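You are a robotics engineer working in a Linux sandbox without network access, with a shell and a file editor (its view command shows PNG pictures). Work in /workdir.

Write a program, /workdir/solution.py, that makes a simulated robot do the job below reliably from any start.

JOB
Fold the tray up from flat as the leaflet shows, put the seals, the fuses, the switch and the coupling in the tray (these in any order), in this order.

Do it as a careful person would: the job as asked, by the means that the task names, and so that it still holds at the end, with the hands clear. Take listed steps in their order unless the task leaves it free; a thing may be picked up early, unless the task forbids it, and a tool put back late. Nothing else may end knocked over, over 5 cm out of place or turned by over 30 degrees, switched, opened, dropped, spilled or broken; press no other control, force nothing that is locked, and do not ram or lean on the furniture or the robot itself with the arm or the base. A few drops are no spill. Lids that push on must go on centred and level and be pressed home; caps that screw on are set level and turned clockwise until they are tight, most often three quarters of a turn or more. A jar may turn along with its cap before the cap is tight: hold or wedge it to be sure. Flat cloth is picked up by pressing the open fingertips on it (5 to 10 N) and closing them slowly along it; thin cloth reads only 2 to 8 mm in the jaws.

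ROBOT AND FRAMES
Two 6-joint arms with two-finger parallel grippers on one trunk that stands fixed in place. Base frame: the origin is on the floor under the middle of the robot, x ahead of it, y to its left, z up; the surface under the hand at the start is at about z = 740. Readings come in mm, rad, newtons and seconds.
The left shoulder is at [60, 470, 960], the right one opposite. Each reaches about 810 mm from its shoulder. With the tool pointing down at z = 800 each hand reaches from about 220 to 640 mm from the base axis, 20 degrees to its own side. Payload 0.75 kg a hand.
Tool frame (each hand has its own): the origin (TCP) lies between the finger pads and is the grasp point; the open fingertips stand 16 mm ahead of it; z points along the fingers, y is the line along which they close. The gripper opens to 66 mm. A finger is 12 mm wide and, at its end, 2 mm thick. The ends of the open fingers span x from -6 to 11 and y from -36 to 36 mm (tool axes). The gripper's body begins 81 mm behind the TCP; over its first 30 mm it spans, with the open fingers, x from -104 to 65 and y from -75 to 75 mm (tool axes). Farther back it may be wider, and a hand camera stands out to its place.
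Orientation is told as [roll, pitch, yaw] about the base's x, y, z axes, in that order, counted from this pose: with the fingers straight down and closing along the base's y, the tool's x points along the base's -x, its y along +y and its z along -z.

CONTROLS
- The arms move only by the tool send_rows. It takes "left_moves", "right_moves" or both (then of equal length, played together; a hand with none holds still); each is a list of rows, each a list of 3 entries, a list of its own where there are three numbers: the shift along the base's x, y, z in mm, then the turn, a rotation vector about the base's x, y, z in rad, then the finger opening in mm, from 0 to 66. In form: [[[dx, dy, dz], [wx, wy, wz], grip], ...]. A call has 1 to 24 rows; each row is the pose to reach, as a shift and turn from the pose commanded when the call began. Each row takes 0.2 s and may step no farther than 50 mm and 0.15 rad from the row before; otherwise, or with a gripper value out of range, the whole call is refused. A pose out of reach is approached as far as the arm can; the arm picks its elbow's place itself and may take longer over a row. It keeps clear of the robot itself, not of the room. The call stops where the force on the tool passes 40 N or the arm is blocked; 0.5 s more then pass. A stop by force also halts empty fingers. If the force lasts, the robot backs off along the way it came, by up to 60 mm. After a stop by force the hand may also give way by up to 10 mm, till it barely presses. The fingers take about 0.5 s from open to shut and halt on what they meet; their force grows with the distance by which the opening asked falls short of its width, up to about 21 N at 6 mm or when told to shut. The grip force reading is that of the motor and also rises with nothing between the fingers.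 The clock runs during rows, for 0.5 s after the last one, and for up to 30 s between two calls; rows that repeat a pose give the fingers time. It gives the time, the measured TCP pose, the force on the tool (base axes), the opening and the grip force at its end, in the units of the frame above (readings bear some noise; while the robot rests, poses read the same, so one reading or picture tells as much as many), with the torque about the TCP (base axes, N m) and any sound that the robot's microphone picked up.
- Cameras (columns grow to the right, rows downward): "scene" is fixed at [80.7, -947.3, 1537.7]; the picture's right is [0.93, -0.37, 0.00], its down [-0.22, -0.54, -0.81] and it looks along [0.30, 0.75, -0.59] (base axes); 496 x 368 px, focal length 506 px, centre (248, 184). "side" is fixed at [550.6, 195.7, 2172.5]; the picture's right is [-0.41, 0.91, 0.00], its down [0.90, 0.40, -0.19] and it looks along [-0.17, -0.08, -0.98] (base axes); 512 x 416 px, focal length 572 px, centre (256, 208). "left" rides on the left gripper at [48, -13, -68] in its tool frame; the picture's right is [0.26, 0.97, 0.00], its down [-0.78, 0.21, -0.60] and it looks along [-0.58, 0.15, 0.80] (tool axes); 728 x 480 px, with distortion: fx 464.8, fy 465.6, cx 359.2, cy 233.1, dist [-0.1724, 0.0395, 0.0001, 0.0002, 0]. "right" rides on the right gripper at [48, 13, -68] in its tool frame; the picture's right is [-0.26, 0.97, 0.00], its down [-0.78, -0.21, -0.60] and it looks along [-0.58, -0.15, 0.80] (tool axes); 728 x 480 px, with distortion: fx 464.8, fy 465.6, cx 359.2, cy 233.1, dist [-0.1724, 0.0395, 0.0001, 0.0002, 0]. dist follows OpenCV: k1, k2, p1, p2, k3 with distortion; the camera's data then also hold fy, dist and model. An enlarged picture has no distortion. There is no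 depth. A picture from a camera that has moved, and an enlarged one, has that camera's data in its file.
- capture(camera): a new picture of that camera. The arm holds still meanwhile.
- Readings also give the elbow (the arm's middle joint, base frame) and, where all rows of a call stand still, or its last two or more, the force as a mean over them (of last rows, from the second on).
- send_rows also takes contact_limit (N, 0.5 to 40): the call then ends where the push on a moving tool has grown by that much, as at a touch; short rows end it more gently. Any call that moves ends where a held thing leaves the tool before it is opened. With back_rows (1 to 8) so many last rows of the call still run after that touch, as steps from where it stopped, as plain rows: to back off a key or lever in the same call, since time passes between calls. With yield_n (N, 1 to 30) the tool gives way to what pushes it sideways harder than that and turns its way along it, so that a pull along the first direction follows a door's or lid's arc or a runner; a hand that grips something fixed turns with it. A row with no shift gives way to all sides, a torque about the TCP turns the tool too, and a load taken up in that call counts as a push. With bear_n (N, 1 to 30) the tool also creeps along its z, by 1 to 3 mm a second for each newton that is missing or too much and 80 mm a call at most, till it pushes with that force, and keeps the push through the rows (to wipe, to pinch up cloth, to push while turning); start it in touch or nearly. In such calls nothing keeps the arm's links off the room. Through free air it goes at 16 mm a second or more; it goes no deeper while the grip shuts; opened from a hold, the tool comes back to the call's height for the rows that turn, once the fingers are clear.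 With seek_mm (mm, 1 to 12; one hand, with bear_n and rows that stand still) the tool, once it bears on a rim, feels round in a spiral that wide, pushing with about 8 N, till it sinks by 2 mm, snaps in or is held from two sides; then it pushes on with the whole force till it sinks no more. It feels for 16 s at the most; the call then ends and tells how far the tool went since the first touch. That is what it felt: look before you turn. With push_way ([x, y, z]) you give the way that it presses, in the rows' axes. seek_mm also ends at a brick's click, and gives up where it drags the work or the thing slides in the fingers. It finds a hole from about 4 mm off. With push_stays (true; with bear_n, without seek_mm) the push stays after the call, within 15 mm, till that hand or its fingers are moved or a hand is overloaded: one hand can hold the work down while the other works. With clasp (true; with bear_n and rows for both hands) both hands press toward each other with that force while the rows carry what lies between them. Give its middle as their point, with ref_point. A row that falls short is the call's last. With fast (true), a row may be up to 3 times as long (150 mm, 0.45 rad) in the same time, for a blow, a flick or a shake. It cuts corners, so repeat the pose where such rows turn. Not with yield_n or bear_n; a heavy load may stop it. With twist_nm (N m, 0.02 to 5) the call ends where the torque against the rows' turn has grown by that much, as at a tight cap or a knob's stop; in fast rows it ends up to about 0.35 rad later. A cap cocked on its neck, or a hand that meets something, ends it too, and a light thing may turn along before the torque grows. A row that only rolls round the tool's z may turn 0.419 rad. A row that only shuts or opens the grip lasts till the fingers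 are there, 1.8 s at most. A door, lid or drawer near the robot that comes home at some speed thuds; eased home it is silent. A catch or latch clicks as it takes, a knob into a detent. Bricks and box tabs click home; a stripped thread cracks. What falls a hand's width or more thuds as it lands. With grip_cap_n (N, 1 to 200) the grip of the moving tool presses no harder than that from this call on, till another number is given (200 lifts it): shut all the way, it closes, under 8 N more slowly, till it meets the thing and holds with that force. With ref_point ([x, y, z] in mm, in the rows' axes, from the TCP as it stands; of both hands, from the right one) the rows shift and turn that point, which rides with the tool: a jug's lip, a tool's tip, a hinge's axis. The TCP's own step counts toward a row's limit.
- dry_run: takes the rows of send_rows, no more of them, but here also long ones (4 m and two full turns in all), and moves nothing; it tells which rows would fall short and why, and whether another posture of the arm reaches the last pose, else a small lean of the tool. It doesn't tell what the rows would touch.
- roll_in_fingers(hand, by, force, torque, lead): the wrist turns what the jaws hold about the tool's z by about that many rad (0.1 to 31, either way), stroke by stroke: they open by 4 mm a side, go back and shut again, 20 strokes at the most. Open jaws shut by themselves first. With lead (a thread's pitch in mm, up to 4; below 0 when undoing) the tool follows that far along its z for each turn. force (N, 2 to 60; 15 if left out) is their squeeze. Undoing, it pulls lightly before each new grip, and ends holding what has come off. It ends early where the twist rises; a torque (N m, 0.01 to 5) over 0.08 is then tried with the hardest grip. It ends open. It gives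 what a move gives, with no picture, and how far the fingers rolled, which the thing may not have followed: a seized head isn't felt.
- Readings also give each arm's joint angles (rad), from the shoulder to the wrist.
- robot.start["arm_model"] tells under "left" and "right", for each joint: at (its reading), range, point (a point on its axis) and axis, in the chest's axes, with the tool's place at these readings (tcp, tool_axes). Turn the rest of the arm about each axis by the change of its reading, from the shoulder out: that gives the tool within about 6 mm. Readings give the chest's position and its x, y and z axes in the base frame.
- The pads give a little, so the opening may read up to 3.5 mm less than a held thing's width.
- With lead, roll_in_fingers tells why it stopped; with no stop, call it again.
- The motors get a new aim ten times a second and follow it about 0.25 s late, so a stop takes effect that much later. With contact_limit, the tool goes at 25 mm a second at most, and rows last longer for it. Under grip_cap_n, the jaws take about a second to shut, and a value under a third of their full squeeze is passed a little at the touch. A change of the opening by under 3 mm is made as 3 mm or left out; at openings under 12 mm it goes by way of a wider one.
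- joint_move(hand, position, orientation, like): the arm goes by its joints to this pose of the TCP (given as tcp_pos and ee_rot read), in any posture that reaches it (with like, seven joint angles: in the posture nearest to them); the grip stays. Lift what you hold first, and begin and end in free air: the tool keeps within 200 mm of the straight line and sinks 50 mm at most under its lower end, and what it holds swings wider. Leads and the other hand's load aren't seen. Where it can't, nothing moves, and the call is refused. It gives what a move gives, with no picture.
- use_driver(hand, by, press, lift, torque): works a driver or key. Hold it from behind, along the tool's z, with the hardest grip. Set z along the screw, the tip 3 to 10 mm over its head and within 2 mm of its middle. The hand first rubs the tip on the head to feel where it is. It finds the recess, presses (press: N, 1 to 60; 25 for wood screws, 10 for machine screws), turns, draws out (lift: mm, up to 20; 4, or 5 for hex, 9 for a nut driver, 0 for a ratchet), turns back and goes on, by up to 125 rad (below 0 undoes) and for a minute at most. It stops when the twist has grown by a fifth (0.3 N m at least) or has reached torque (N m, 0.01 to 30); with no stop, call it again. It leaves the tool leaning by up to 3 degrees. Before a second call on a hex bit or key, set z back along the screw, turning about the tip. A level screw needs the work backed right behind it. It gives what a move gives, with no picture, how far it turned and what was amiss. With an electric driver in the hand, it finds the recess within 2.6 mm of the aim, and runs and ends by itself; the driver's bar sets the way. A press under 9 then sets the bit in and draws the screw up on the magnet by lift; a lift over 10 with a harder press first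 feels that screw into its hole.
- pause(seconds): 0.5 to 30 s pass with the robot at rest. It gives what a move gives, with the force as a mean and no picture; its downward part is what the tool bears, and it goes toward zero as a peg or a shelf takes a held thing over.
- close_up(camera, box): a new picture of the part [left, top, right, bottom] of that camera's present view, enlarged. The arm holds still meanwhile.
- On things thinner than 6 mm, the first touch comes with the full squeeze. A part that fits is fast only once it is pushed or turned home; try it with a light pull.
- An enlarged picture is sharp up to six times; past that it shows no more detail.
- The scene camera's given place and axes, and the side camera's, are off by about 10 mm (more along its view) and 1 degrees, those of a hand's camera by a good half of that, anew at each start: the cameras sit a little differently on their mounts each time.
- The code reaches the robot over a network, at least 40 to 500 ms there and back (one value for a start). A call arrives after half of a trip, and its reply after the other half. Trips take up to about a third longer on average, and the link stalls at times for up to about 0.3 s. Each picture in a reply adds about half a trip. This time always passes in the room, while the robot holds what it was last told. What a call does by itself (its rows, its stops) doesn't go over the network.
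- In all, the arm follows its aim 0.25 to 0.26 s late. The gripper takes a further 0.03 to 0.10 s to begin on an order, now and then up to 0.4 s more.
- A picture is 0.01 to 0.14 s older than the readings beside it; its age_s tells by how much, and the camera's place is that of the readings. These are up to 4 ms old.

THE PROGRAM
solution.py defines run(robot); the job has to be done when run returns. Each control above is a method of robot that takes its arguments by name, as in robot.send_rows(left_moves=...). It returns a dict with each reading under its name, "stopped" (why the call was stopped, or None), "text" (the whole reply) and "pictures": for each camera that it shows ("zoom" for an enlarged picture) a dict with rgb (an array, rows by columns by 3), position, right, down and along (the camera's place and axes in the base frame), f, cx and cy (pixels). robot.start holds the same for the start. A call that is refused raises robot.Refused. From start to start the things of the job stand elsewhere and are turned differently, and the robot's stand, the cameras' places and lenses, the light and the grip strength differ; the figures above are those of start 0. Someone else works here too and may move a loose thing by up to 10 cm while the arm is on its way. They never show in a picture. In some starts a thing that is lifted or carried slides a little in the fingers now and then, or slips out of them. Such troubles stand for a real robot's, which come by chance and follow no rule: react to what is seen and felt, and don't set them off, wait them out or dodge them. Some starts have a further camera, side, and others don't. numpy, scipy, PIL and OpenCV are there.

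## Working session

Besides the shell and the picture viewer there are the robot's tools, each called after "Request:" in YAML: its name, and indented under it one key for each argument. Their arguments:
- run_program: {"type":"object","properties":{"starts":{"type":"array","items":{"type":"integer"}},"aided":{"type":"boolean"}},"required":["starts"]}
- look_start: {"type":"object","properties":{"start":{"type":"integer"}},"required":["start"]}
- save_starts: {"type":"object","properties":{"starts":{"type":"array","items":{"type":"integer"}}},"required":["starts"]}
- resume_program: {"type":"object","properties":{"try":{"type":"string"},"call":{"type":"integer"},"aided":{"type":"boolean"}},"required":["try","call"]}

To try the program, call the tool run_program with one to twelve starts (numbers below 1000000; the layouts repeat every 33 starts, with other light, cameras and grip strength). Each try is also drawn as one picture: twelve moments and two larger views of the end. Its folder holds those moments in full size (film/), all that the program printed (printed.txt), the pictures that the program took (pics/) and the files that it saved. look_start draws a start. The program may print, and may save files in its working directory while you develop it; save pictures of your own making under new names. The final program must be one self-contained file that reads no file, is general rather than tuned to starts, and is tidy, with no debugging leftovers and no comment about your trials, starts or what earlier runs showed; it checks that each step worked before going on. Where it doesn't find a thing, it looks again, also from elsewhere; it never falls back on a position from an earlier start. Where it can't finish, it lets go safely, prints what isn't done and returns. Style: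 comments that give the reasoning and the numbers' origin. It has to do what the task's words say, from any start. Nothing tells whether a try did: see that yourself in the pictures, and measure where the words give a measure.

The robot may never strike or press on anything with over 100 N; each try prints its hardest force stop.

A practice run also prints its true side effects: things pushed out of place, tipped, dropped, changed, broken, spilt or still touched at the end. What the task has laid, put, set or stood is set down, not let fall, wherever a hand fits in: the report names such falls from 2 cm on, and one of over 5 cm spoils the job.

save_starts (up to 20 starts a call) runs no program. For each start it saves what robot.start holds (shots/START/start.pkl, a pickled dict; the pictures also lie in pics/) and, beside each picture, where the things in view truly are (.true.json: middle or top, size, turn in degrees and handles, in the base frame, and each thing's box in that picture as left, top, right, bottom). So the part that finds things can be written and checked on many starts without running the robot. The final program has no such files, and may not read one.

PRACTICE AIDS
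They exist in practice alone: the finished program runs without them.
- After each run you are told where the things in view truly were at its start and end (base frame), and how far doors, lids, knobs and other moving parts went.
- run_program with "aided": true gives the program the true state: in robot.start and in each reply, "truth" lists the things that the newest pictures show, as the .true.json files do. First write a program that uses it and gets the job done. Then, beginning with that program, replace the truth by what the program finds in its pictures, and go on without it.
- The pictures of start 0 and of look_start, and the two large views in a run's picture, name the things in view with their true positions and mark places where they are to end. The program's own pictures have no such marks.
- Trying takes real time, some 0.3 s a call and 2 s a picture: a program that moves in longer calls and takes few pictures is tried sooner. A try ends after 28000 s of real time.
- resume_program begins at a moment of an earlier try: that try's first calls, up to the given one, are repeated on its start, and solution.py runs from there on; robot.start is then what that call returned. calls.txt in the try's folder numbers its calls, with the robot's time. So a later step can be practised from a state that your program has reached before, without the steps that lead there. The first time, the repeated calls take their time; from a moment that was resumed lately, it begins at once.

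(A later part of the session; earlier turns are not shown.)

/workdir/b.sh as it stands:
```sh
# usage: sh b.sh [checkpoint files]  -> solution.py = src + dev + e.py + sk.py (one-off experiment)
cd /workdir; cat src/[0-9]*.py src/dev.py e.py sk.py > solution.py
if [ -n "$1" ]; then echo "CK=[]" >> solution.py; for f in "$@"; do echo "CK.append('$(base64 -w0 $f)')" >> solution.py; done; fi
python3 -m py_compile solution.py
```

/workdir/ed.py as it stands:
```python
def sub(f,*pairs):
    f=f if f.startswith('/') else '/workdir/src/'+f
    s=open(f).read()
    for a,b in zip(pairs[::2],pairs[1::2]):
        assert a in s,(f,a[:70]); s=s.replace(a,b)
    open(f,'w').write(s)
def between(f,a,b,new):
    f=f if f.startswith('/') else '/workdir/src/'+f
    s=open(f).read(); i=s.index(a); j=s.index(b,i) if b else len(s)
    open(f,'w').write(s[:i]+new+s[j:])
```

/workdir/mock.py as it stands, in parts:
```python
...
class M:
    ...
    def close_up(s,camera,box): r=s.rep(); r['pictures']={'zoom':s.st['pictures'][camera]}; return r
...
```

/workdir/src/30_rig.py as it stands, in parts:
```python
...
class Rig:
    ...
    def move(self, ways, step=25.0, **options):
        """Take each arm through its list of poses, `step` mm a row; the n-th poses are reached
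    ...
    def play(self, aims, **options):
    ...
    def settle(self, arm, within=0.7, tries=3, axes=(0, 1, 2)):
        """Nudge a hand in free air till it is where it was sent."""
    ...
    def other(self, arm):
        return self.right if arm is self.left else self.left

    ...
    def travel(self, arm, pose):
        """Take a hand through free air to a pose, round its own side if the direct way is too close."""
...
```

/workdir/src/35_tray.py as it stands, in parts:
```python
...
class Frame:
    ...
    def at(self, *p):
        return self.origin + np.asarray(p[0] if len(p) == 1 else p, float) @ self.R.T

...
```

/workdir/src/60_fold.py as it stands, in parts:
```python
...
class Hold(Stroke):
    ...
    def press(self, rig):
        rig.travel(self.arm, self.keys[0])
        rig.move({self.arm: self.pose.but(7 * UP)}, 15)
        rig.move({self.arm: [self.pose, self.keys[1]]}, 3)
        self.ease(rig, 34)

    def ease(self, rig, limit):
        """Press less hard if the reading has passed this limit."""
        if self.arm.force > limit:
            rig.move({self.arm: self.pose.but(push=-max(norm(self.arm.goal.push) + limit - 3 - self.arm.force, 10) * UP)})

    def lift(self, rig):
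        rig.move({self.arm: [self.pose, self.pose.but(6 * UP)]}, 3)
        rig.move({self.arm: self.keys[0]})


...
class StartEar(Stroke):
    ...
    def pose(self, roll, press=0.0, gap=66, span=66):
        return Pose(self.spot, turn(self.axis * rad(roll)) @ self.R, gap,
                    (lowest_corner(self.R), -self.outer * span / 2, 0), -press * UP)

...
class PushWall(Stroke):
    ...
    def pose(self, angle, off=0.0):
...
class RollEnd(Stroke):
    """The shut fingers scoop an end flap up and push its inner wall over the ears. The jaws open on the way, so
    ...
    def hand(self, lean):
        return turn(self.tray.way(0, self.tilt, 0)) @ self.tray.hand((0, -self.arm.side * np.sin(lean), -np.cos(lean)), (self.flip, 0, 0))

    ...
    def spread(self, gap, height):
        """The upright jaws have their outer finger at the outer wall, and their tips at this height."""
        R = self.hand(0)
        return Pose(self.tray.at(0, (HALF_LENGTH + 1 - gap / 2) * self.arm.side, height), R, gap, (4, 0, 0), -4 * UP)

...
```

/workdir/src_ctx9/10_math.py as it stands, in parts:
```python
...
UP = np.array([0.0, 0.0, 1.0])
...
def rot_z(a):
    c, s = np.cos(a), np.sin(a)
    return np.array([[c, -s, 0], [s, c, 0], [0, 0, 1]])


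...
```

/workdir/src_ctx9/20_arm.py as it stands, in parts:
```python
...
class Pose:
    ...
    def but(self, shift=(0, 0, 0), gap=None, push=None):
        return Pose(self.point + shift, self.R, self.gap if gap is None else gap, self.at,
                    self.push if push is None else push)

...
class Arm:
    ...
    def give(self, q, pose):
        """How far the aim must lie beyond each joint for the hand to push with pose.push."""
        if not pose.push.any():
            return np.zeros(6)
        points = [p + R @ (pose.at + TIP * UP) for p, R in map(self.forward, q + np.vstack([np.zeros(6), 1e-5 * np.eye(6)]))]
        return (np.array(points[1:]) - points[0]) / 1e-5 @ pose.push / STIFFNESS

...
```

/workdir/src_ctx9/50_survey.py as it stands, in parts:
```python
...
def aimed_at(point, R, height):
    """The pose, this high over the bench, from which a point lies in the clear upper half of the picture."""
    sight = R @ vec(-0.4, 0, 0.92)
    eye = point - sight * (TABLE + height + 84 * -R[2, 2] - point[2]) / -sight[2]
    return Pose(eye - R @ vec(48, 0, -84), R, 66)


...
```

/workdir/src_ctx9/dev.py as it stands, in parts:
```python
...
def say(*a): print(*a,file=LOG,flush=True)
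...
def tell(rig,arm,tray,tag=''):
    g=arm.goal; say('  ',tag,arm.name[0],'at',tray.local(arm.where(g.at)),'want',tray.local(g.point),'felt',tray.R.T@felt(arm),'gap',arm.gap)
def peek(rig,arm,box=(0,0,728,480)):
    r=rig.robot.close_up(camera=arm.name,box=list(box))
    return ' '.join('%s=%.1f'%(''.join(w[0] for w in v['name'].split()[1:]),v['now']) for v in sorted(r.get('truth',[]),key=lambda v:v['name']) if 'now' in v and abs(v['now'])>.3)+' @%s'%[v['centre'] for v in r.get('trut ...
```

```bash
cd /workdir && python3 - <<'E'
from ed import *
between('60_fold.py','    def ease(self, rig, limit):','    def lift(self, rig):','''    def ease(self, rig, limit):
        """Keep the reading under this limit. The motors can slacken by some 10 N before the joints' friction lets the press fall."""
        arm, cut = self.arm, min(self.arm.force - limit + 2, 12 - self.eased)
        if arm.force > limit and cut > 0:
            self.eased += cut
            rig.play({arm: [(arm.aim - arm.give(arm.goal_q, self.pose.but(push=-cut * UP)), arm.goal, arm.goal_q, arm.lag)]})

''')
sub('60_fold.py','''        self.ease(rig, 34)
''','''        self.eased = 0
        self.ease(rig, 30)
''')
E
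cat > sk.py <<'E'
def setup(job):
    job.UNTIL=1
    def roll(self, rig, hold):
        arm = self.arm; other=hold.arm
        def show(t): tell(rig,arm,self.tray,t); say('       F %.0f %.0f'%(arm.force,other.force),' '.join(x for x in peek(rig,arm).split() if x[0] not in 'r'))
        hold.press(rig)
        rig.travel(arm, self.keys[0])
        rig.move({arm: self.way_in[1:]}, 12)
        rig.move({arm: [self.pose(s) for s in range(self.start, 136, 5)] or arm.goal}, 12, grip_cap_n=200)
        rig.move({arm: [self.pose(s) for s in range(max(self.start, 144), 201, 7)] + [self.spread(43, z) for z in np.linspace(36, self.LOW, 6)]}, 30); show('down')
        rig.settle(arm, 1.5, axes=(2,)); show('settled')
        hold.lift(rig); show('lifted')
        rig.travel(other, aimed_at(self.tray.at(0,80,25), self.tray.hand((0.35,0.7,-0.6),(0,0,1))@rot_z(np.pi), 150)) if 0 else 0
        for gap in (39,35,31,27,23,19,15,0):
            try: rig.move({arm: [self.spread(max(gap,9), self.LOW).but(gap=gap)]*2})
            except Slipped: pass
            show(gap)
            if gap==31: rig.robot.close_up(camera='scene',box=[180,100,330,212])
        raise Stop
    RollEnd.work=roll
E
sh b.sh runs/069_start37/ck428.pk
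```

```text
(no output)
```

Request:
resume_program:
  try: "069_start37"
  call: 428
  aided: true

```text
start 37: the program ran to its end; ended at 991 s after 31 calls; force stops 0; side effects: spares is still touched; spares left side is still touched; spares left inner is still touched; picture: runs/070_start37/film.png
truly, at the start (base frame, mm): tray middle [385.0, -5.0, 741.0], turned -56.0 degrees; seals middle [366.0, 302.0, 751.0], turned -14.0 degrees; tray inside top [389.0, -3.0, 743.0], turned -56.0 degrees; fuses middle [564.0, -266.0, 750.0], turned 93.0 degrees; switch middle [551.0, 65.0, 752.0], turned -91.0 degrees; coupling middle [360.0, -326.0, 755.0], turned -6.0 degrees; tray right front ear middle [384.0, -168.0, 741.0], turned to 0.0 degrees (shut 90.0, open 0.0); tray right outer wall middle [461.0, -117.0, 741.0], turned to 0.0 degrees (shut 90.0, open 0.0); tray right wall top middle [478.0, -142.0, 741.0], turned to 0.0 degrees (shut 90.0, open 0.0); tray right inner wall middle [494.0, -166.0, 741.0], turned to 0.0 degrees (shut 90.0, open 0.0); tray left outer wall middle [310.0, 107.0, 741.0], turned to 0.0 degrees (shut 90.0, open 0.0); tray front wall middle [308.0, -57.0, 741.0], turned to 0.0 degrees (shut 90.0, open 0.0); tray left wall top middle [293.0, 132.0, 741.0], turned to 0.0 degrees (shut 90.0, open 0.0); tray left back ear middle [386.0, 158.0, 741.0], turned to 0.0 degrees (shut 90.0, open 0.0); tray left inner wall middle [277.0, 156.0, 741.0], turned to 0.0 degrees (shut 90.0, open 0.0); tray left front ear middle [234.0, 55.0, 741.0], turned to 0.0 degrees (shut 90.0, open 0.0)
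truly, at the end (base frame, mm): tray middle [415.0, -7.0, 746.0], turned -80.0 degrees; seals middle [286.0, 374.0, 751.0], turned 0.0 degrees; tray inside top [419.0, -7.0, 747.0], turned -80.0 degrees; fuses middle [564.0, -266.0, 750.0], turned 93.0 degrees; switch middle [515.0, 379.0, 752.0], turned 180.0 degrees; coupling middle [286.0, -316.0, 755.0], turned -8.0 degrees; tray left outer wall middle [397.0, 101.0, 768.0], turned to 89.4 degrees (shut 90.0, open 0.0); tray left inner wall middle [399.0, 88.0, 776.0], turned to 122.2 degrees (shut 90.0, open 0.0); tray left wall top middle [397.0, 100.0, 797.0], turned to 37.4 degrees (shut 90.0, open 0.0); tray left back ear middle [435.0, 104.0, 769.0], turned to 89.5 degrees (shut 90.0, open 0.0); tray left front ear middle [359.0, 91.0, 769.0], turned to 89.5 degrees (shut 90.0, open 0.0); tray right front ear middle [395.0, -122.0, 777.0], turned to 79.1 degrees (shut 90.0, open 0.0); tray right back ear middle [472.0, -108.0, 777.0], turned to 79.3 degrees (shut 90.0, open 0.0); tray front wall middle [348.0, -18.0, 772.0], turned to 86.5 degrees (shut 90.0, open 0.0); tray back wall middle [482.0, 5.0, 772.0], turned to 86.3 degrees (shut 90.0, open 0.0); tray right outer wall middle [438.0, -140.0, 751.0], turned to 0.1 degrees (shut 90.0, open 0.0)
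truly, parts that move: tray right front ear turns from 90 (shut) to 0 (open) degrees: 0 at the start, -68.5 to 151.4 on the way, 79.1 at the end; tray right outer wall turns from 90 (shut) to 0 (open) degrees: 0 at the start, -0.1 to 0.8 on the way, 0.1 at the end; tray right wall top turns from 90 (shut) to 0 (open) degrees: 0 at the start, 0 to 0 on the way, 0 at the end; tray right inner wall turns from 90 (shut) to 0 (open) degrees: 0 at the start, 0 to 0 on the way, -0 at the end; tray left outer wall turns from 90 (shut) to 0 (open) degrees: 0 at the start, 0 to 91 on the way, 89.4 at the end; tray front wall turns from 90 (shut) to 0 (open) degrees: 0 at the start, 0 to 158.2 on the way, 86.5 at the end; tray left wall top turns from 90 (shut) to 0 (open) degrees: 0 at the start, -7 to 98.1 on the way, 37.4 at the end; tray left back ear turns from 90 (shut) to 0 (open) degrees: 0 at the start, -28.9 to 151.9 on the way, 89.5 at the end
```

```bash
cd /workdir; R=$(ls -d runs/* | tail -1); cat $R/log.txt | cut -c1-170 | sed 's/  */ /g'; ls $R/pics | tail -30
```

```text
428 roll an end wall over the ears l 4
 down l at [-4. 91.3 4.9] want [ 0. 87.7 10. ] felt [ 1.7 -2.7 -9.6] gap 43.2
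 F 12 27 bw=86.4 fw=86.5 lbe=90.5 lfe=91.2 liw=48.6 low=90.0 lwt=98.1 @[[413.0, -11.0, 741.0]]
 settled l at [-2.5 86.3 8.8] want [ 0. 87.7 10. ] felt [ 1.6 1.3 13.6] gap 44.2
 F 8 28 bw=86.4 fw=86.5 lbe=89.3 lfe=89.3 liw=42.5 low=87.8 lwt=92.8 @[[413.0, -11.0, 741.0]]
 lifted l at [ 3. 87. 13.3] want [ 0. 87.7 10. ] felt [-0.4 0.7 11.1] gap 43.7
 F 12 7 bw=86.4 fw=86.5 lbe=89.3 lfe=89.3 liw=42.7 low=87.8 lwt=92.5 @[[418.0, -9.0, 745.0]]
 !! STOP call 443 send_rows stopped in row 2 (left hand): the held thing left the tool; the commanded pose is now the measured one
 39 l at [ 2.3 89.3 11.3] want [ 0. 89.7 10. ] felt [-0.8 1.2 -0.5] gap 38.0
 F 14 3 bw=86.4 fw=86.5 lbe=89.4 lfe=89.4 liw=50.8 low=88.2 lwt=93.1 @[[417.0, -10.0, 754.0]]
 35 l at [ 2.8 89.6 11.5] want [ 0. 91.7 10. ] felt [ 0.5 -1.4 -7.1] gap 36.9
 F 8 2 bw=86.3 fw=86.5 lbe=89.3 lfe=89.4 liw=55.9 low=87.9 lwt=89.3 @[[418.0, -10.0, 754.0]]
 31 l at [ 2.4 90.7 9.7] want [ 0. 93.7 10. ] felt [ 0.6 -0.9 -8.6] gap 32.0
 F 11 1 bw=86.3 fw=86.5 lbe=89.2 lfe=89.3 liw=85.1 low=87.1 lwt=66.2 @[[418.0, -11.0, 752.0]]
 !! STOP call 450 send_rows stopped in row 2 (left hand): the held thing left the tool; the commanded pose is now the measured one
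 27 l at [ 1.6 93.9 5.4] want [ 0. 95.7 10. ] felt [-2.4 4.3 3. ] gap 25.2
 F 5 1 bw=86.3 fw=86.5 lbe=89.4 lfe=89.4 liw=112.2 low=88.6 lwt=46.2 @[[417.0, -11.0, 745.0]]
 23 l at [ 1.6 94. 5.3] want [ 0. 97.7 10. ] felt [-1.3 2.8 -2.8] gap 25.2
 F 14 2 bw=86.3 fw=86.5 lbe=89.4 lfe=89.4 liw=112.5 low=88.6 lwt=45.9 @[[417.0, -11.0, 745.0]]
 19 l at [ 1.4 94.4 5.5] want [ 0. 99.7 10. ] felt [-2.5 5.5 -0. ] gap 23.7
 F 19 2 bw=86.3 fw=86.5 lbe=89.5 lfe=89.5 liw=120.1 low=89.2 lwt=39.2 @[[417.0, -11.0, 746.0]]
 15 l at [ 1.1 96.2 5.4] want [ 0. 101.7 10. ] felt [-1.7 4.7 -2.4] gap 23.4
 F 19 0 bw=86.3 fw=86.5 lbe=89.5 lfe=89.5 liw=121.2 low=89.3 lwt=38.3 @[[416.0, -9.0, 746.0]]
 0 l at [ 0.7 98.4 5.4] want [ -0. 104.7 10. ] felt [-2.3 5.9 0.1] gap 23.1
 F 19 1 bw=86.3 fw=86.5 lbe=89.5 lfe=89.5 liw=122.1 low=89.4 lwt=37.5 @[[415.0, -7.0, 746.0]]
undone ['fold the tray', 'put the switch in the tray', 'put the seals in the tray', 'put the fuses in the tray', 'put the coupling in the tray'] calls 459 t 991 real 76
492_zoom.json
492_zoom.png
494_zoom.json
494_zoom.png
497_zoom.json
497_zoom.png
499_zoom.json
499_zoom.png
501_zoom.json
501_zoom.png
503_zoom.json
503_zoom.png
504_zoom.json
504_zoom.png
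506_zoom.json
506_zoom.png
508_zoom.json
508_zoom.png
511_zoom.json
511_zoom.png
513_zoom.json
513_zoom.png
515_zoom.json
515_zoom.png
```

```bash
cd /workdir && ls && wc -l src/*.py && cat b.sh && cat sk.py
```

```text
__pycache__
a1.py
a2.py
a3.py
a4.py
a5.py
a6.py
a7.py
a8.py
b.sh
c1.py
c2.py
c3.py
c4.py
c5.py
c6.py
d1.py
d10.py
d2.py
d3.py
d4.py
d5.py
d6.py
d7.py
d8.py
d9.py
e.py
ed.py
f1.py
f2.py
g1.py
kin.py
last.sh
lay.py
leaf33.pkl
lib0.py
mock.py
mont.py
my
off.py
p1.py
pics
runs
shots
sk.py
solution.py
src
src_ctx5
src_ctx6
src_ctx9
start0
t.py
top.py
truth33.pkl
vis.py
    69 src/10_math.py
   119 src/20_arm.py
    46 src/25_room.py
   214 src/30_rig.py
   100 src/35_tray.py
   257 src/40_vision.py
   145 src/45_things.py
    46 src/50_survey.py
   132 src/55_track.py
   461 src/60_fold.py
   138 src/65_plan.py
   125 src/70_parts.py
   221 src/80_job.py
    11 src/90_run.py
    49 src/dev.py
  2133 total
# usage: sh b.sh [checkpoint files]  -> solution.py = src + dev + e.py + sk.py (one-off experiment)
cd /workdir; cat src/[0-9]*.py src/dev.py e.py sk.py > solution.py
if [ -n "$1" ]; then echo "CK=[]" >> solution.py; for f in "$@"; do echo "CK.append('$(base64 -w0 $f)')" >> solution.py; done; fi
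python3 -m py_compile solution.py
def setup(job):
    job.UNTIL=1
    def roll(self, rig, hold):
        arm = self.arm; other=hold.arm
        def show(t): tell(rig,arm,self.tray,t); say('       F %.0f %.0f'%(arm.force,other.force),' '.join(x for x in peek(rig,arm).split() if x[0] not in 'r'))
        hold.press(rig)
        rig.travel(arm, self.keys[0])
        rig.move({arm: self.way_in[1:]}, 12)
        rig.move({arm: [self.pose(s) for s in range(self.start, 136, 5)] or arm.goal}, 12, grip_cap_n=200)
        rig.move({arm: [self.pose(s) for s in range(max(self.start, 144), 201, 7)] + [self.spread(43, z) for z in np.linspace(36, self.LOW, 6)]}, 30); show('down')
        rig.settle(arm, 1.5, axes=(2,)); show('settled')
        hold.lift(rig); show('lifted')
        rig.travel(other, aimed_at(self.tray.at(0,80,25), self.tray.hand((0.35,0.7,-0.6),(0,0,1))@rot_z(np.pi), 150)) if 0 else 0
        for gap in (39,35,31,27,23,19,15,0):
            try: rig.move({arm: [self.spread(max(gap,9), self.LOW).but(gap=gap)]*2})
            except Slipped: pass
            show(gap)
            if gap==31: rig.robot.close_up(camera='scene',box=[180,100,330,212])
        raise Stop
    RollEnd.work=roll
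```

```bash
cd /workdir && cat src/60_fold.py
```

```text
# ---------------------------------------------------------------- folding strokes

YIELD = 15.0  # degrees up to which a crease springs all the way back


def kept(bend):
    """The angle that a crease keeps after it was bent this far."""
    return 0.62 * (bend - YIELD)


class Stroke:
    """One way for one hand to do a step: its key poses (the first in free air), the card's points at each of
    them, whether the fingers are meant to touch that card, and a cost (in mm of clearance) for being second best."""
    card, touches, cost = (), True, 0.0


def lowest_corner(R):
    """The tool x of that corner of a fingertip (which spans x = -1 to 9) that is lowest."""
    return 4 - 5 * np.clip(R[2, 0] * 20, -1, 1)


class Hold(Stroke):
    """The shut fingers pin a flat panel to the bench, leaning out of the other hand's way."""

    PRESS = 18.0  # N; with the joints' friction on top, much more trips the robot's 40 N stop
    touches = False

    def __init__(self, arm, tray, spot, lean, spin, card):
        R = tray.hand((0, -arm.side * np.sin(lean), -np.cos(lean)), (0, arm.side, 0)) @ rot_z(spin)
        self.arm, self.pose = arm, Pose(tray.at(*spot, CARD), R, 0, (lowest_corner(R), 0, 0))
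        self.keys, self.card = [self.pose.but(85 * UP), self.pose.but(push=-self.PRESS * UP)], [(), card]
        self.cost = 10 * lean + abs(spin) + abs(spot[1]) / 6 * (abs(spot[1]) < HALF_LENGTH)

    def press(self, rig):
        rig.travel(self.arm, self.keys[0])
        rig.move({self.arm: self.pose.but(7 * UP)}, 15)
        rig.move({self.arm: [self.pose, self.keys[1]]}, 3)
        self.eased = 0
        self.ease(rig, 30)

    def ease(self, rig, limit):
        """Keep the reading under this limit. The motors can slacken by some 10 N before the joints' friction lets the press fall."""
        arm, cut = self.arm, min(self.arm.force - limit + 2, 12 - self.eased)
        if arm.force > limit and cut > 0:
            self.eased += cut
            rig.play({arm: [(arm.aim - arm.give(arm.goal_q, self.pose.but(push=-cut * UP)), arm.goal, arm.goal_q, arm.lag)]})

    def lift(self, rig):
        rig.move({self.arm: [self.pose, self.pose.but(6 * UP)]}, 3)
        rig.move({self.arm: self.keys[0]})


def floor_holds(arm, tray, x, ys, card):
    return [Hold(arm, tray, (x, y * arm.side), lean, spin, card)
            for y in ys for lean in (0.2, 0.4, 0.55, 0.7) for spin in (0, np.pi / 2, -np.pi / 2, np.pi)]


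class StartEar(Stroke):
    """The flat blank offers only its 3 mm edge. One finger presses next to an ear's crease, the other
    squeezes the ear's end, and the hand rolls about the first: friction takes the ear along."""

    PRESS, SQUEEZE = 17.0, 5.0  # N; the ear needs 0.7 N, and a harder squeeze pops the soft pad off the edge
    LEVEL, ROLL = -2.2, 32.0    # degrees; the first puts the outer fingertip just over the bench
    WIDTH = 62.5

    def __init__(self, arm, tray, side, lean, flip):
        self.arm, self.ear = arm, ("ear", side, arm.side)
        self.spot, self.axis = tray.at(88 * side, EAR_CREASE * arm.side, CARD), tray.way(arm.side, 0, 0)
        # The hand leans, if it must, along the crease toward its shoulder.
        back = self.axis * np.sign(self.axis @ (arm.shoulder - self.spot))
        self.R = tool_axes(-np.cos(lean) * UP - np.sin(lean) * back, flip * back)
        self.outer = np.sign(self.R[:, 1] @ tray.way(0, arm.side, 0))
        self.keys = [self.pose(self.LEVEL).but(80 * UP)] + [self.pose(a, self.PRESS) for a in np.linspace(self.LEVEL, self.ROLL, 4)]
        self.cost = 20 * abs(lean)

    def pose(self, roll, press=0.0, gap=66, span=66):
        return Pose(self.spot, turn(self.axis * rad(roll)) @ self.R, gap,
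                    (lowest_corner(self.R), -self.outer * span / 2, 0), -press * UP)

    def work(self, rig):
        arm, roll = self.arm, self.LEVEL
        rig.travel(arm, self.keys[0])
        rig.move({arm: self.pose(roll).but(8 * UP)})
        rig.settle(arm, 1.0, axes=(0, 1))
        rig.move({arm: [self.pose(roll), self.keys[1]]}, 3)
        rig.move({arm: [self.pose(roll, self.PRESS, 0, self.WIDTH)] * 6}, grip_cap_n=self.SQUEEZE)
        while roll < self.ROLL and arm.gap > self.WIDTH - 14:
            roll = min(roll + 12, self.ROLL)
            rig.move({arm: self.pose(roll, self.PRESS, 0, self.WIDTH)}, 6)
        # Open and roll back before rising, or the outer finger hooks the ear.
        rig.move({arm: [self.pose(roll, 0, 0, arm.gap), self.pose(roll, 0, 66, arm.gap).but(3 * UP)]}, 8)
        rig.move({arm: [self.pose(roll).but(3 * UP), self.pose(self.LEVEL).but(5 * UP)]}, 12)
        rig.move({arm: self.keys[0]})


def ear_starts(arm, tray, side):
    return [StartEar(arm, tray, side, lean, flip) for lean in (0, 0.15, -0.15, 0.3, -0.3, 0.45) for flip in (1, -1)]


def dragging(tray, goal, lift):
    """The motion, as a turn and a shift for t from 0 to 1, that slides the tray to another place."""
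    def motion(t):
        now = Frame(*tray.numbers + np.clip(1.5 * t - 0.25, 0, 1) * (goal.numbers - tray.numbers))
        R = now.R @ tray.R.T
        return R, now.origin - R @ tray.origin + lift * min(1, 6 * t, 0.15 + 6 * (1 - t)) * UP
    return motion


def tipping(tray, panel, angle):
    """The motion that tips the tray about a panel's crease while that panel lies still."""
    _, crease, out = CREASES[panel]

    def motion(t):
        R = turn(tray.way(np.cross(UP, out)) * rad(angle * t))
        return R, tray.at(crease) - R @ tray.at(crease)
    return motion


class Grip(Stroke):
    """The jaws take hold of the card and move the tray."""

    def __init__(self, arm, pose, width, squeeze, motion, card, entry=None):
        self.arm, self.pose, self.width, self.squeeze, self.motion = arm, pose, width, squeeze, motion
        self.entry, self.done = entry or pose, 0   # done: how far the motion has gone
        self.keys = [self.entry.but(70 * UP)] + [self.moved(t, pose.gap) for t in np.linspace(0, 1, 4)]
        self.card = [()] + [card @ R.T + shift for R, shift in map(motion, np.linspace(0, 1, 4))]

    def moved(self, t, gap=0):
        R, shift = self.motion(t)
        return Pose(R @ self.pose.point + shift, R @ self.pose.R, gap, self.pose.at)

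    def holds(self):
        return self.width - 4 < self.arm.gap < self.width + 4

    def arrive(self, rig):
        rig.move({self.arm: self.entry}, 4)
        rig.settle(self.arm, 1.0)

    def take(self, rig):
        arm = self.arm
        rig.travel(arm, self.keys[0])
        rig.move({arm: self.entry.but(20 * UP)})
        rig.settle(arm, 1.0)
        self.arrive(rig)
        rig.move({arm: [self.pose] + [self.moved(0)] * 4}, 6, grip_cap_n=5)
        rig.move({arm: [self.moved(0)] * 2}, grip_cap_n=self.squeeze)
        return self.holds()

    def carry(self, rig, start, end):
        rig.move({self.arm: [self.moved(t) for t in np.linspace(start, end, 13)[1:]]}, 10)
        self.done = end

    def let_go(self, rig):
        open_ = self.arm.goal.but(gap=self.pose.gap)
        rig.move({self.arm: [open_] * 3})
        self.leave(rig)
        rig.move({self.arm: open_.but(70 * UP)}, 15)

    def leave(self, rig):
        pass


def gripping(arm, tray, lean, flip):
    """Tool axes for jaws that close across the tray, leaning toward their own end of it."""
    return tray.hand((0, -arm.side * np.sin(lean), -np.cos(lean)), (0, flip * arm.side, 0))


class EarGrip(Grip):
    """A started ear stands clear of the end wall beside it, so the jaws can take it by its two side edges.
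    The slit between the two is a little narrower than a fingertip, which jams there if it is too low."""

    OVER = 2.2  # mm over the end wall; where the jaws take it, the ear's edge is 3 to 6 mm over it

    def __init__(self, arm, tray, side, lean, flip, motion, card):
        R = gripping(arm, tray, lean, flip)
        pose = Pose(tray.at(92.5 * side, (134 + 15 * lean) * arm.side, CARD + self.OVER), R, 62, (lowest_corner(R), 0, 0))
        super().__init__(arm, pose, 45, 11, motion, card)
        self.tray, self.cost = tray, 20 * abs(lean)

    def arrive(self, rig):
        """The cameras give the height only to 2 mm, so the inner finger feels for the end wall."""
        arm = self.arm
        rig.move({arm: self.pose.but(-(self.OVER + 2.5) * UP)}, 3)
        self.pose = self.pose.but(np.clip(arm.where(self.pose.at)[2] - TABLE - CARD, -2.5, 2.5) * UP)
        rig.move({arm: self.pose}, 3)
        rig.settle(arm, 0.6, axes=(2,))

    def leave(self, rig):
        """If the blank rises with the open jaws, it is put back, and the other hand holds it down."""
        arm, low = self.arm, self.arm.goal
        before = rig.look(arm)
        rig.move({arm: low.but(30 * UP)}, 15)
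        if came_along(before, rig.look(arm), low.tip):
            rig.move({arm: low}, 8)
            R, shift = self.motion(self.done)
            tray = Frame(*(R @ self.tray.origin + shift)[:2], self.tray.yaw + rotvec(R)[2], self.tray.folds)
            _, strokes = rig.choose([self], floor_holds(rig.other(arm), tray, 0, (-30, 10, 50), tray.card_points()))
            if not strokes:
                raise Failed("the blank sticks to a finger")
            strokes[1].press(rig)
            rig.move({arm: low.but(30 * UP)}, 8)
            strokes[1].lift(rig)


def ear_grips(arm, tray, side, motion):
    card = tray.card_points()
    return [EarGrip(arm, tray, side, lean, flip, motion, card) for lean in (0, 0.15, 0.3, -0.15) for flip in (1, -1)]


def wall_grips(arm, tray, side, motion):
    grips, card = [], tray.card_points()
    for y, lean, flip in itertools.product((45, 80), (0.1, 0.3, 0.5, 0.7), (1, -1)):
        pose = Pose(tray.on(("wall", side), side * (WALL_EDGE - 9), y * arm.side, CARD / 2), gripping(arm, tray, lean, flip), 30, (4, 0, -8))
        grips.append(Grip(arm, pose, 2, 15, motion, card))
        grips[-1].cost = 10 * lean + y / 20
    return grips


def tipped_points(tray, panel, motion):
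    """Points on the rims of all that rises while this panel is pinned."""
    def rises(name):
        return name is None or name != panel and rises(CREASES[name][0])
    rims = np.vstack([tray.on(name, RIMS[name]) for name in SHAPES if rises(name)])
    points = np.vstack([rims @ R.T + shift for R, shift in map(motion, (0, 0.5, 1))])
    return points[points[:, 2] > TABLE + 8]


def drag(grip, rig):
    if grip.take(rig):
        grip.carry(rig, 0, 1)
    grip.let_go(rig)


def tip_up(grip, rig, hold):
    """A crease is too stiff to be bent by friction on a flat panel's edge. So one hand pins the panel and
    the other tips the rest of the tray up: that gives the crease a set, and the panel stands off the bench."""
    if grip.take(rig):
        hold.press(rig)
        grip.carry(rig, 0, 1)
        grip.carry(rig, 1, 0.4)
        hold.lift(rig)
        grip.carry(rig, 0.4, 0.02)
    grip.let_go(rig)


class PushWall(Stroke):
    """One open finger, slanted like a ramp, takes a long wall round its crease. An ear that was started would
    prop itself on the end wall from 100 degrees on, so the other finger bends it back while the wall is upright."""

    RAMP, GAP, DEPTH = 0.2, 50.0, 11.0
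    FORCE, PRELOAD = 4.0, 3.0  # N: what bends the crease, and the push toward it that keeps the edge on the ramp
    UPRIGHT = 92.0

    def __init__(self, arm, tray, side, y, lean, flip, bend):
        self.arm, self.tray, self.side, self.y, self.bend = arm, tray, side, y, bend
        self.wall = "wall", side
        self.start = deg(tray.folds[self.wall])
        self.R = turn(tray.way(0, side * self.RAMP, 0)) @ gripping(arm, tray, lean, flip)
        self.finger = vec(lowest_corner(self.R), np.sign(self.R[:, 1] @ tray.way(side, 0, 0)) * self.GAP / 2, 0)
        self.swing = [self.swung(a) for a in vec(0, 1, 2, 3, 3, 2, 1, 0) * np.pi / 6] if bent_in(tray, side, arm.side) else []
        way = ([(a, self.pose(a)) for a in (self.start, (self.start + self.UPRIGHT) / 2)] + [(self.UPRIGHT, pose) for pose in self.swing[1:4]]
               + [(a, self.pose(a)) for a in (self.UPRIGHT, (self.UPRIGHT + bend) / 2, bend)])
        self.keys = [self.pose(self.start, 9).but(75 * UP)] + [pose for _, pose in way]
        self.card = [()] + [tray.card_points([{self.wall: a}]) for a, _ in way]
        self.cost = 10 * lean + abs(y) / 12

    def swung(self, angle):
        """The hand has rolled about the finger that holds the wall up; a quarter turn bends the ear 25 degrees out."""
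        upright, outer = self.pose(self.UPRIGHT), np.sign(self.finger[1])
        R = self.R @ rot_z(angle * outer * np.sign(self.R[:, 0] @ self.tray.way(0, self.arm.side, 0)))
        aside = self.tray.way(self.side * (np.cos(angle) + 5 * np.sin(angle)), 0, 0)   # a fingertip is 2 by 10 mm
        return Pose(upright.point + aside - 6 * np.sin(angle) * UP, R, self.GAP, (4, outer * (self.GAP / 2 + 1), 0), upright.push)

    def pose(self, angle, off=0.0):
        tray = self.tray.folded({self.wall: angle})
        R = tray.panel(self.wall)[0]
        load = 0 if off else np.clip((angle - self.start) / YIELD, 0, 1)
        push = load * (self.FORCE * R[:, 2] - self.PRELOAD * np.clip((70 - angle) / 30, 0, 1) * self.side * R[:, 0])
        if angle < 90 - deg(self.RAMP):
            # The wall's edge rides on the finger's face, above the tip,
            depth = min(self.DEPTH + 8 * load * np.clip((75 - angle) / 25, 0, 1), (WALL_EDGE - HALF_WIDTH) * np.sin(rad(angle)) - 2)
            return Pose(tray.on(self.wall, self.side * (WALL_EDGE + off), self.y, 0), self.R, self.GAP, self.finger - depth * UP, push)
        # and later the tip bears on the wall's back.
        return Pose(tray.on(self.wall, self.side * (WALL_EDGE - self.DEPTH), self.y, -off), self.R, self.GAP, self.finger, push)

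    def reached(self):
        x, _, z = self.tray.local(self.arm.where(self.finger)) - (self.side * HALF_WIDTH, 0, CARD / 2)
        return deg(np.arctan2(z, self.side * x) + CARD / 2 / np.hypot(x, z))

    def work(self, rig, hold):
        arm = self.arm
        hold.press(rig)
        rig.travel(arm, self.keys[0])
        rig.move({arm: self.pose(self.start, 9)}, 15)
        rig.move({arm: [self.pose(a) for a in np.linspace(self.start, self.UPRIGHT, 19)]}, 4)
        if self.swing:
            rig.move({arm: self.swing})
        aim = min(124, self.bend)
        rig.move({arm: [self.pose(a) for a in np.linspace(self.UPRIGHT, aim, 9)]}, 4)
        # From here on the ears bear on the end walls, which lifts the floor against the other hand.
        while aim < self.bend + 28 and self.reached() < self.bend - 1.5 and arm.force < 30:
            hold.ease(rig, 30)
            aim += np.clip(self.bend - self.reached(), 3, 12)
            rig.move({arm: self.pose(aim)}, 3)
        rest = kept(self.bend) - 8
        rig.move({arm: [self.pose(a, 0.1) for a in np.arange(self.bend - 10, rest, -10)] + [self.pose(rest, 12)]}, 10)
        rig.move({arm: arm.goal.but(60 * UP)})
        hold.lift(rig)


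def bent_in(tray, side, end):
    return tray.angle("ear", side, end) > 5


def wall_pushes(arm, tray, side, ys, bend):
    return [PushWall(arm, tray, side, y * arm.side, lean, flip, bend) for y in ys for lean in (0.1, 0.3, 0.5) for flip in (1, -1)]


def ear_turns(arm, tray, side, bend):
    """Pushed from behind, an ear tilts its wall inward and digs into the end wall; so the jaws take it by its
    faces and turn with it. They hold it 48 mm out, where the inner finger still fits beside the wall at the end.
    Where the wrist can't roll that far, the open jaws come down already turned by `lead` degrees.
    The wall leans out a little meanwhile, which keeps the ear off the floor, and as it would stay
    that way, it is last pulled upright by pressing the ear down."""
    ear, wall, spot = ("ear", side, arm.side), ("wall", side), (side * 98, arm.side * 153, CARD / 2)
    grips = []
    for lead, flip in itertools.product((0, 20, 35), (1, -1)):
        start = deg(tray.folds[ear]) + lead
        R0, shift0 = tray.folded({ear: start}).panel(ear)

        def motion(t, start=start, R0=R0, shift0=shift0):
            R, shift = tray.folded({ear: np.interp(t, (0, 2 / 3, 0.89), (start, bend, kept(bend))),
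                                    wall: np.interp(t, (0, 0.2, 0.86, 0.97), (tray.angle(*wall), 85.5, 85.5, 95))}).panel(ear)
            return R @ R0.T, shift - R @ R0.T @ shift0
        R = tool_axes(-side * R0[:, 0], flip * R0[:, 1])
        grips.append(Grip(arm, Pose(R0 @ spot + shift0, R, 36, (4, 0, 0)), 2, 8, motion, np.zeros((0, 3)),
                          Pose(tray.on(ear, spot), R, 36, (4, 0, 0))))
        grips[-1].cost = lead / 5
    return grips


def turn_ear(grip, rig, hold):
    hold.press(rig)
    if grip.take(rig):
        for third in range(3):
            grip.carry(rig, third / 3, (third + 1) / 3)
    grip.let_go(rig)
    hold.lift(rig)


class RollEnd(Stroke):
    """The shut fingers scoop an end flap up and push its inner wall over the ears. The jaws open on the way, so
    that one finger backs the outer wall while the other takes the inner wall down, and then close on both."""

    WIDE = 47.0  # the opening at which both fingers first touch
    LOW = 10.0   # the tabs scrape over the floor at the end, and jam unless they are pushed from this low

    def __init__(self, arm, tray, lean, tilt, flip):
        self.arm, self.tray, self.lean, self.tilt, self.flip = arm, tray, lean, tilt, flip
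        # The way in, and the slope of the inner wall from which the roll then goes on.
        if tray.angle("top", arm.side) + tray.angle("inner", arm.side) > 45:
            self.way_in, self.start = self.astride(), 179
        else:
            entry = Pose(tray.at(0, (INNER_EDGE + 14) * arm.side, 8), self.hand(lean), 0, (4, 0, 0))
            self.way_in, self.start = [entry.but(80 * UP), entry, self.pose(5)], 10
        self.keys = (self.way_in[:2] + [self.pose(a) for a in (10, 60, 100, 150, 200) if a >= self.start]
                     + [self.spread(43, self.LOW), self.pinch(rad(20), self.LOW)])
        self.cost = 20 * abs(tilt) + 20 * (0.75 - lean)

    def hand(self, lean):
        return turn(self.tray.way(0, self.tilt, 0)) @ self.tray.hand((0, -self.arm.side * np.sin(lean), -np.cos(lean)), (self.flip, 0, 0))

    def astride(self):
        """A flap that has sprung back half curled is taken between the open jaws."""
        end, R = self.arm.side, self.hand(0.6)
        middle = (self.tray.on(("outer", end), 0, TOP_CREASE * end, 0) + self.tray.on(("inner", end), 0, INNER_EDGE * end, 0)) / 2
        return [Pose(middle + R[:, 2] * (TABLE + z - middle[2]) / R[2, 2], R, 66, (4, 0, 0)) for z in (125, 45)]

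    def pose(self, slope):
        """The pose at which the inner wall has turned this far from flat, up to 200 degrees (270 is home)."""
        end = self.arm.side
        outer = min(0.88 * slope, 90)  # till it stands, the outer wall leaves the other two creases an eighth of the bend
        curl = slope - outer
        top = max(curl - 13, curl / 2)  # the top crease gives first
        tray = self.tray.folded({("outer", end): outer, ("top", end): top, ("inner", end): curl - top})
        point = tray.on(("inner", end), 0, (INNER_CREASE + np.interp(curl, (60, 110), (33, 38))) * end, 0)
        lean = np.interp(curl, (60, 90, 110), (self.lean, 0.38, 0.1))
        across = HALF_LENGTH + 1 - end * self.tray.local(point)[1]
        gap = across / np.cos(lean) if curl > 60 else np.interp(slope, (55, 85), (0, self.WIDE))
        R = self.hand(lean)
        # It takes 1 N to raise the outer wall and 3 N to curl the rest; once both fingers touch, they balance.
        push = tray.panel(("inner", end))[0][:, 2] * np.interp(slope, (15, 40, 95, 115, 150, 180), (0, 1, 1, 3, 3, 0))
        return Pose(point, R, gap, (4, -np.sign(R[:, 1] @ self.tray.way(0, end, 0)) * gap / 2, 0), push)

    def spread(self, gap, height):
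        """The upright jaws have their outer finger at the outer wall, and their tips at this height."""
        R = self.hand(0)
        return Pose(self.tray.at(0, (HALF_LENGTH + 1 - gap / 2) * self.arm.side, height), R, gap, (4, 0, 0), -4 * UP)

    def pinch(self, lean, height):
        """The shut jaws sit astride the doubled wall, their tips at this height, and lean inward about its top."""
        end, depth = self.arm.side, END_HEIGHT - height
        R = self.hand(-lean)
        gap = END_THICKNESS * np.cos(lean) + (depth + END_THICKNESS * np.sin(lean)) * np.tan(lean)
        outer = np.sign(R[:, 1] @ self.tray.way(0, end, 0))
        return Pose(self.tray.at(0, (HALF_LENGTH + 1.1) * end, END_HEIGHT), R, 0, (4, outer * gap / 2, -depth), -6 * UP)

    def work(self, rig, hold):
        arm = self.arm
        hold.press(rig)
        rig.travel(arm, self.keys[0])
        rig.move({arm: self.way_in[1:]}, 12)
        rig.move({arm: [self.pose(s) for s in range(self.start, 136, 5)] or arm.goal}, 12, grip_cap_n=200)
        # The jaws close only when they are all the way down: from then on friction holds them at their height.
        rig.move({arm: [self.pose(s) for s in range(max(self.start, 144), 201, 7)]
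                  + [self.spread(43, z) for z in np.linspace(36, self.LOW, 6)]}, 30)
        rig.settle(arm, 1.5, axes=(2,))
        hold.lift(rig)
        clicks = rig.clicks
        with contextlib.suppress(Slipped):   # the robot may take the closing fold for a thing that slips out
            rig.move({arm: [self.spread(gap, self.LOW) for gap in (36, 29, 22, 15)] + [self.pinch(0, self.LOW)] * 4})
        # The tabs now stand over their slots. Leaning the jaws levers them down.
        rig.move({arm: [arm.goal] * 3}, grip_cap_n=12)
        height = self.tray.local(arm.where())[2]
        for lean in (4, 8, 12, 16, 20) * (arm.gap < 18):
            if rig.clicks < clicks + 2:
                rig.move({arm: self.pinch(rad(lean), height)}, 4)
        # Only the widest opening lets go of a flap that springs back.
        open_ = Pose(*arm.true_tool(), 66)
        rig.move({arm: [open_] * 5})
        rig.move({arm: open_.but(80 * UP)}, 15)


def end_rolls(arm, tray):
    return [RollEnd(arm, tray, lean, tilt, flip) for lean in (0.75, 0.6) for tilt in (0, -0.2, 0.2) for flip in (1, -1)]


class PressEnd(Stroke):
    """The shut fingertips press on top of a doubled wall: that clicks its tabs if they haven't yet, and squares the fold."""

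    PRESS = 17.0  # N; the tabs take about 5

    def __init__(self, arm, tray, tilt, spin):
        self.arm = arm
        R = turn(tray.way(0, tilt, 0)) @ tray.hand(-UP, (0, 1, 0)) @ rot_z(spin)
        self.top = Pose(tray.at(0, (HALF_LENGTH - 4) * arm.side, END_HEIGHT + 2.5), R, 0, (4, 0, 0))
        self.keys = [self.top.but(70 * UP), self.top.but(push=-self.PRESS * UP)]
        self.cost = 20 * abs(tilt) + 5 * abs(np.sin(spin))   # best with the tips' breadth across the wall

    def work(self, rig):
        arm, top = self.arm, self.top
        rig.travel(arm, self.keys[0])
        rig.move({arm: [top.but(28 * UP), top.but(8 * UP)]}, 15)
        rig.settle(arm, 0.8, axes=(0, 1))
        rig.move({arm: [top] + [top.but(push=-share * self.PRESS * UP) for share in (0.3, 0.6, 0.8, 1, 1)]}, 3)
        rig.move({arm: [top, top.but(8 * UP)]}, 3)
        rig.move({arm: self.keys[0]})


def end_presses(arm, tray):
    return [PressEnd(arm, tray, tilt, spin) for tilt in (0, -0.2, 0.2) for spin in np.arange(4) * np.pi / 2]
```

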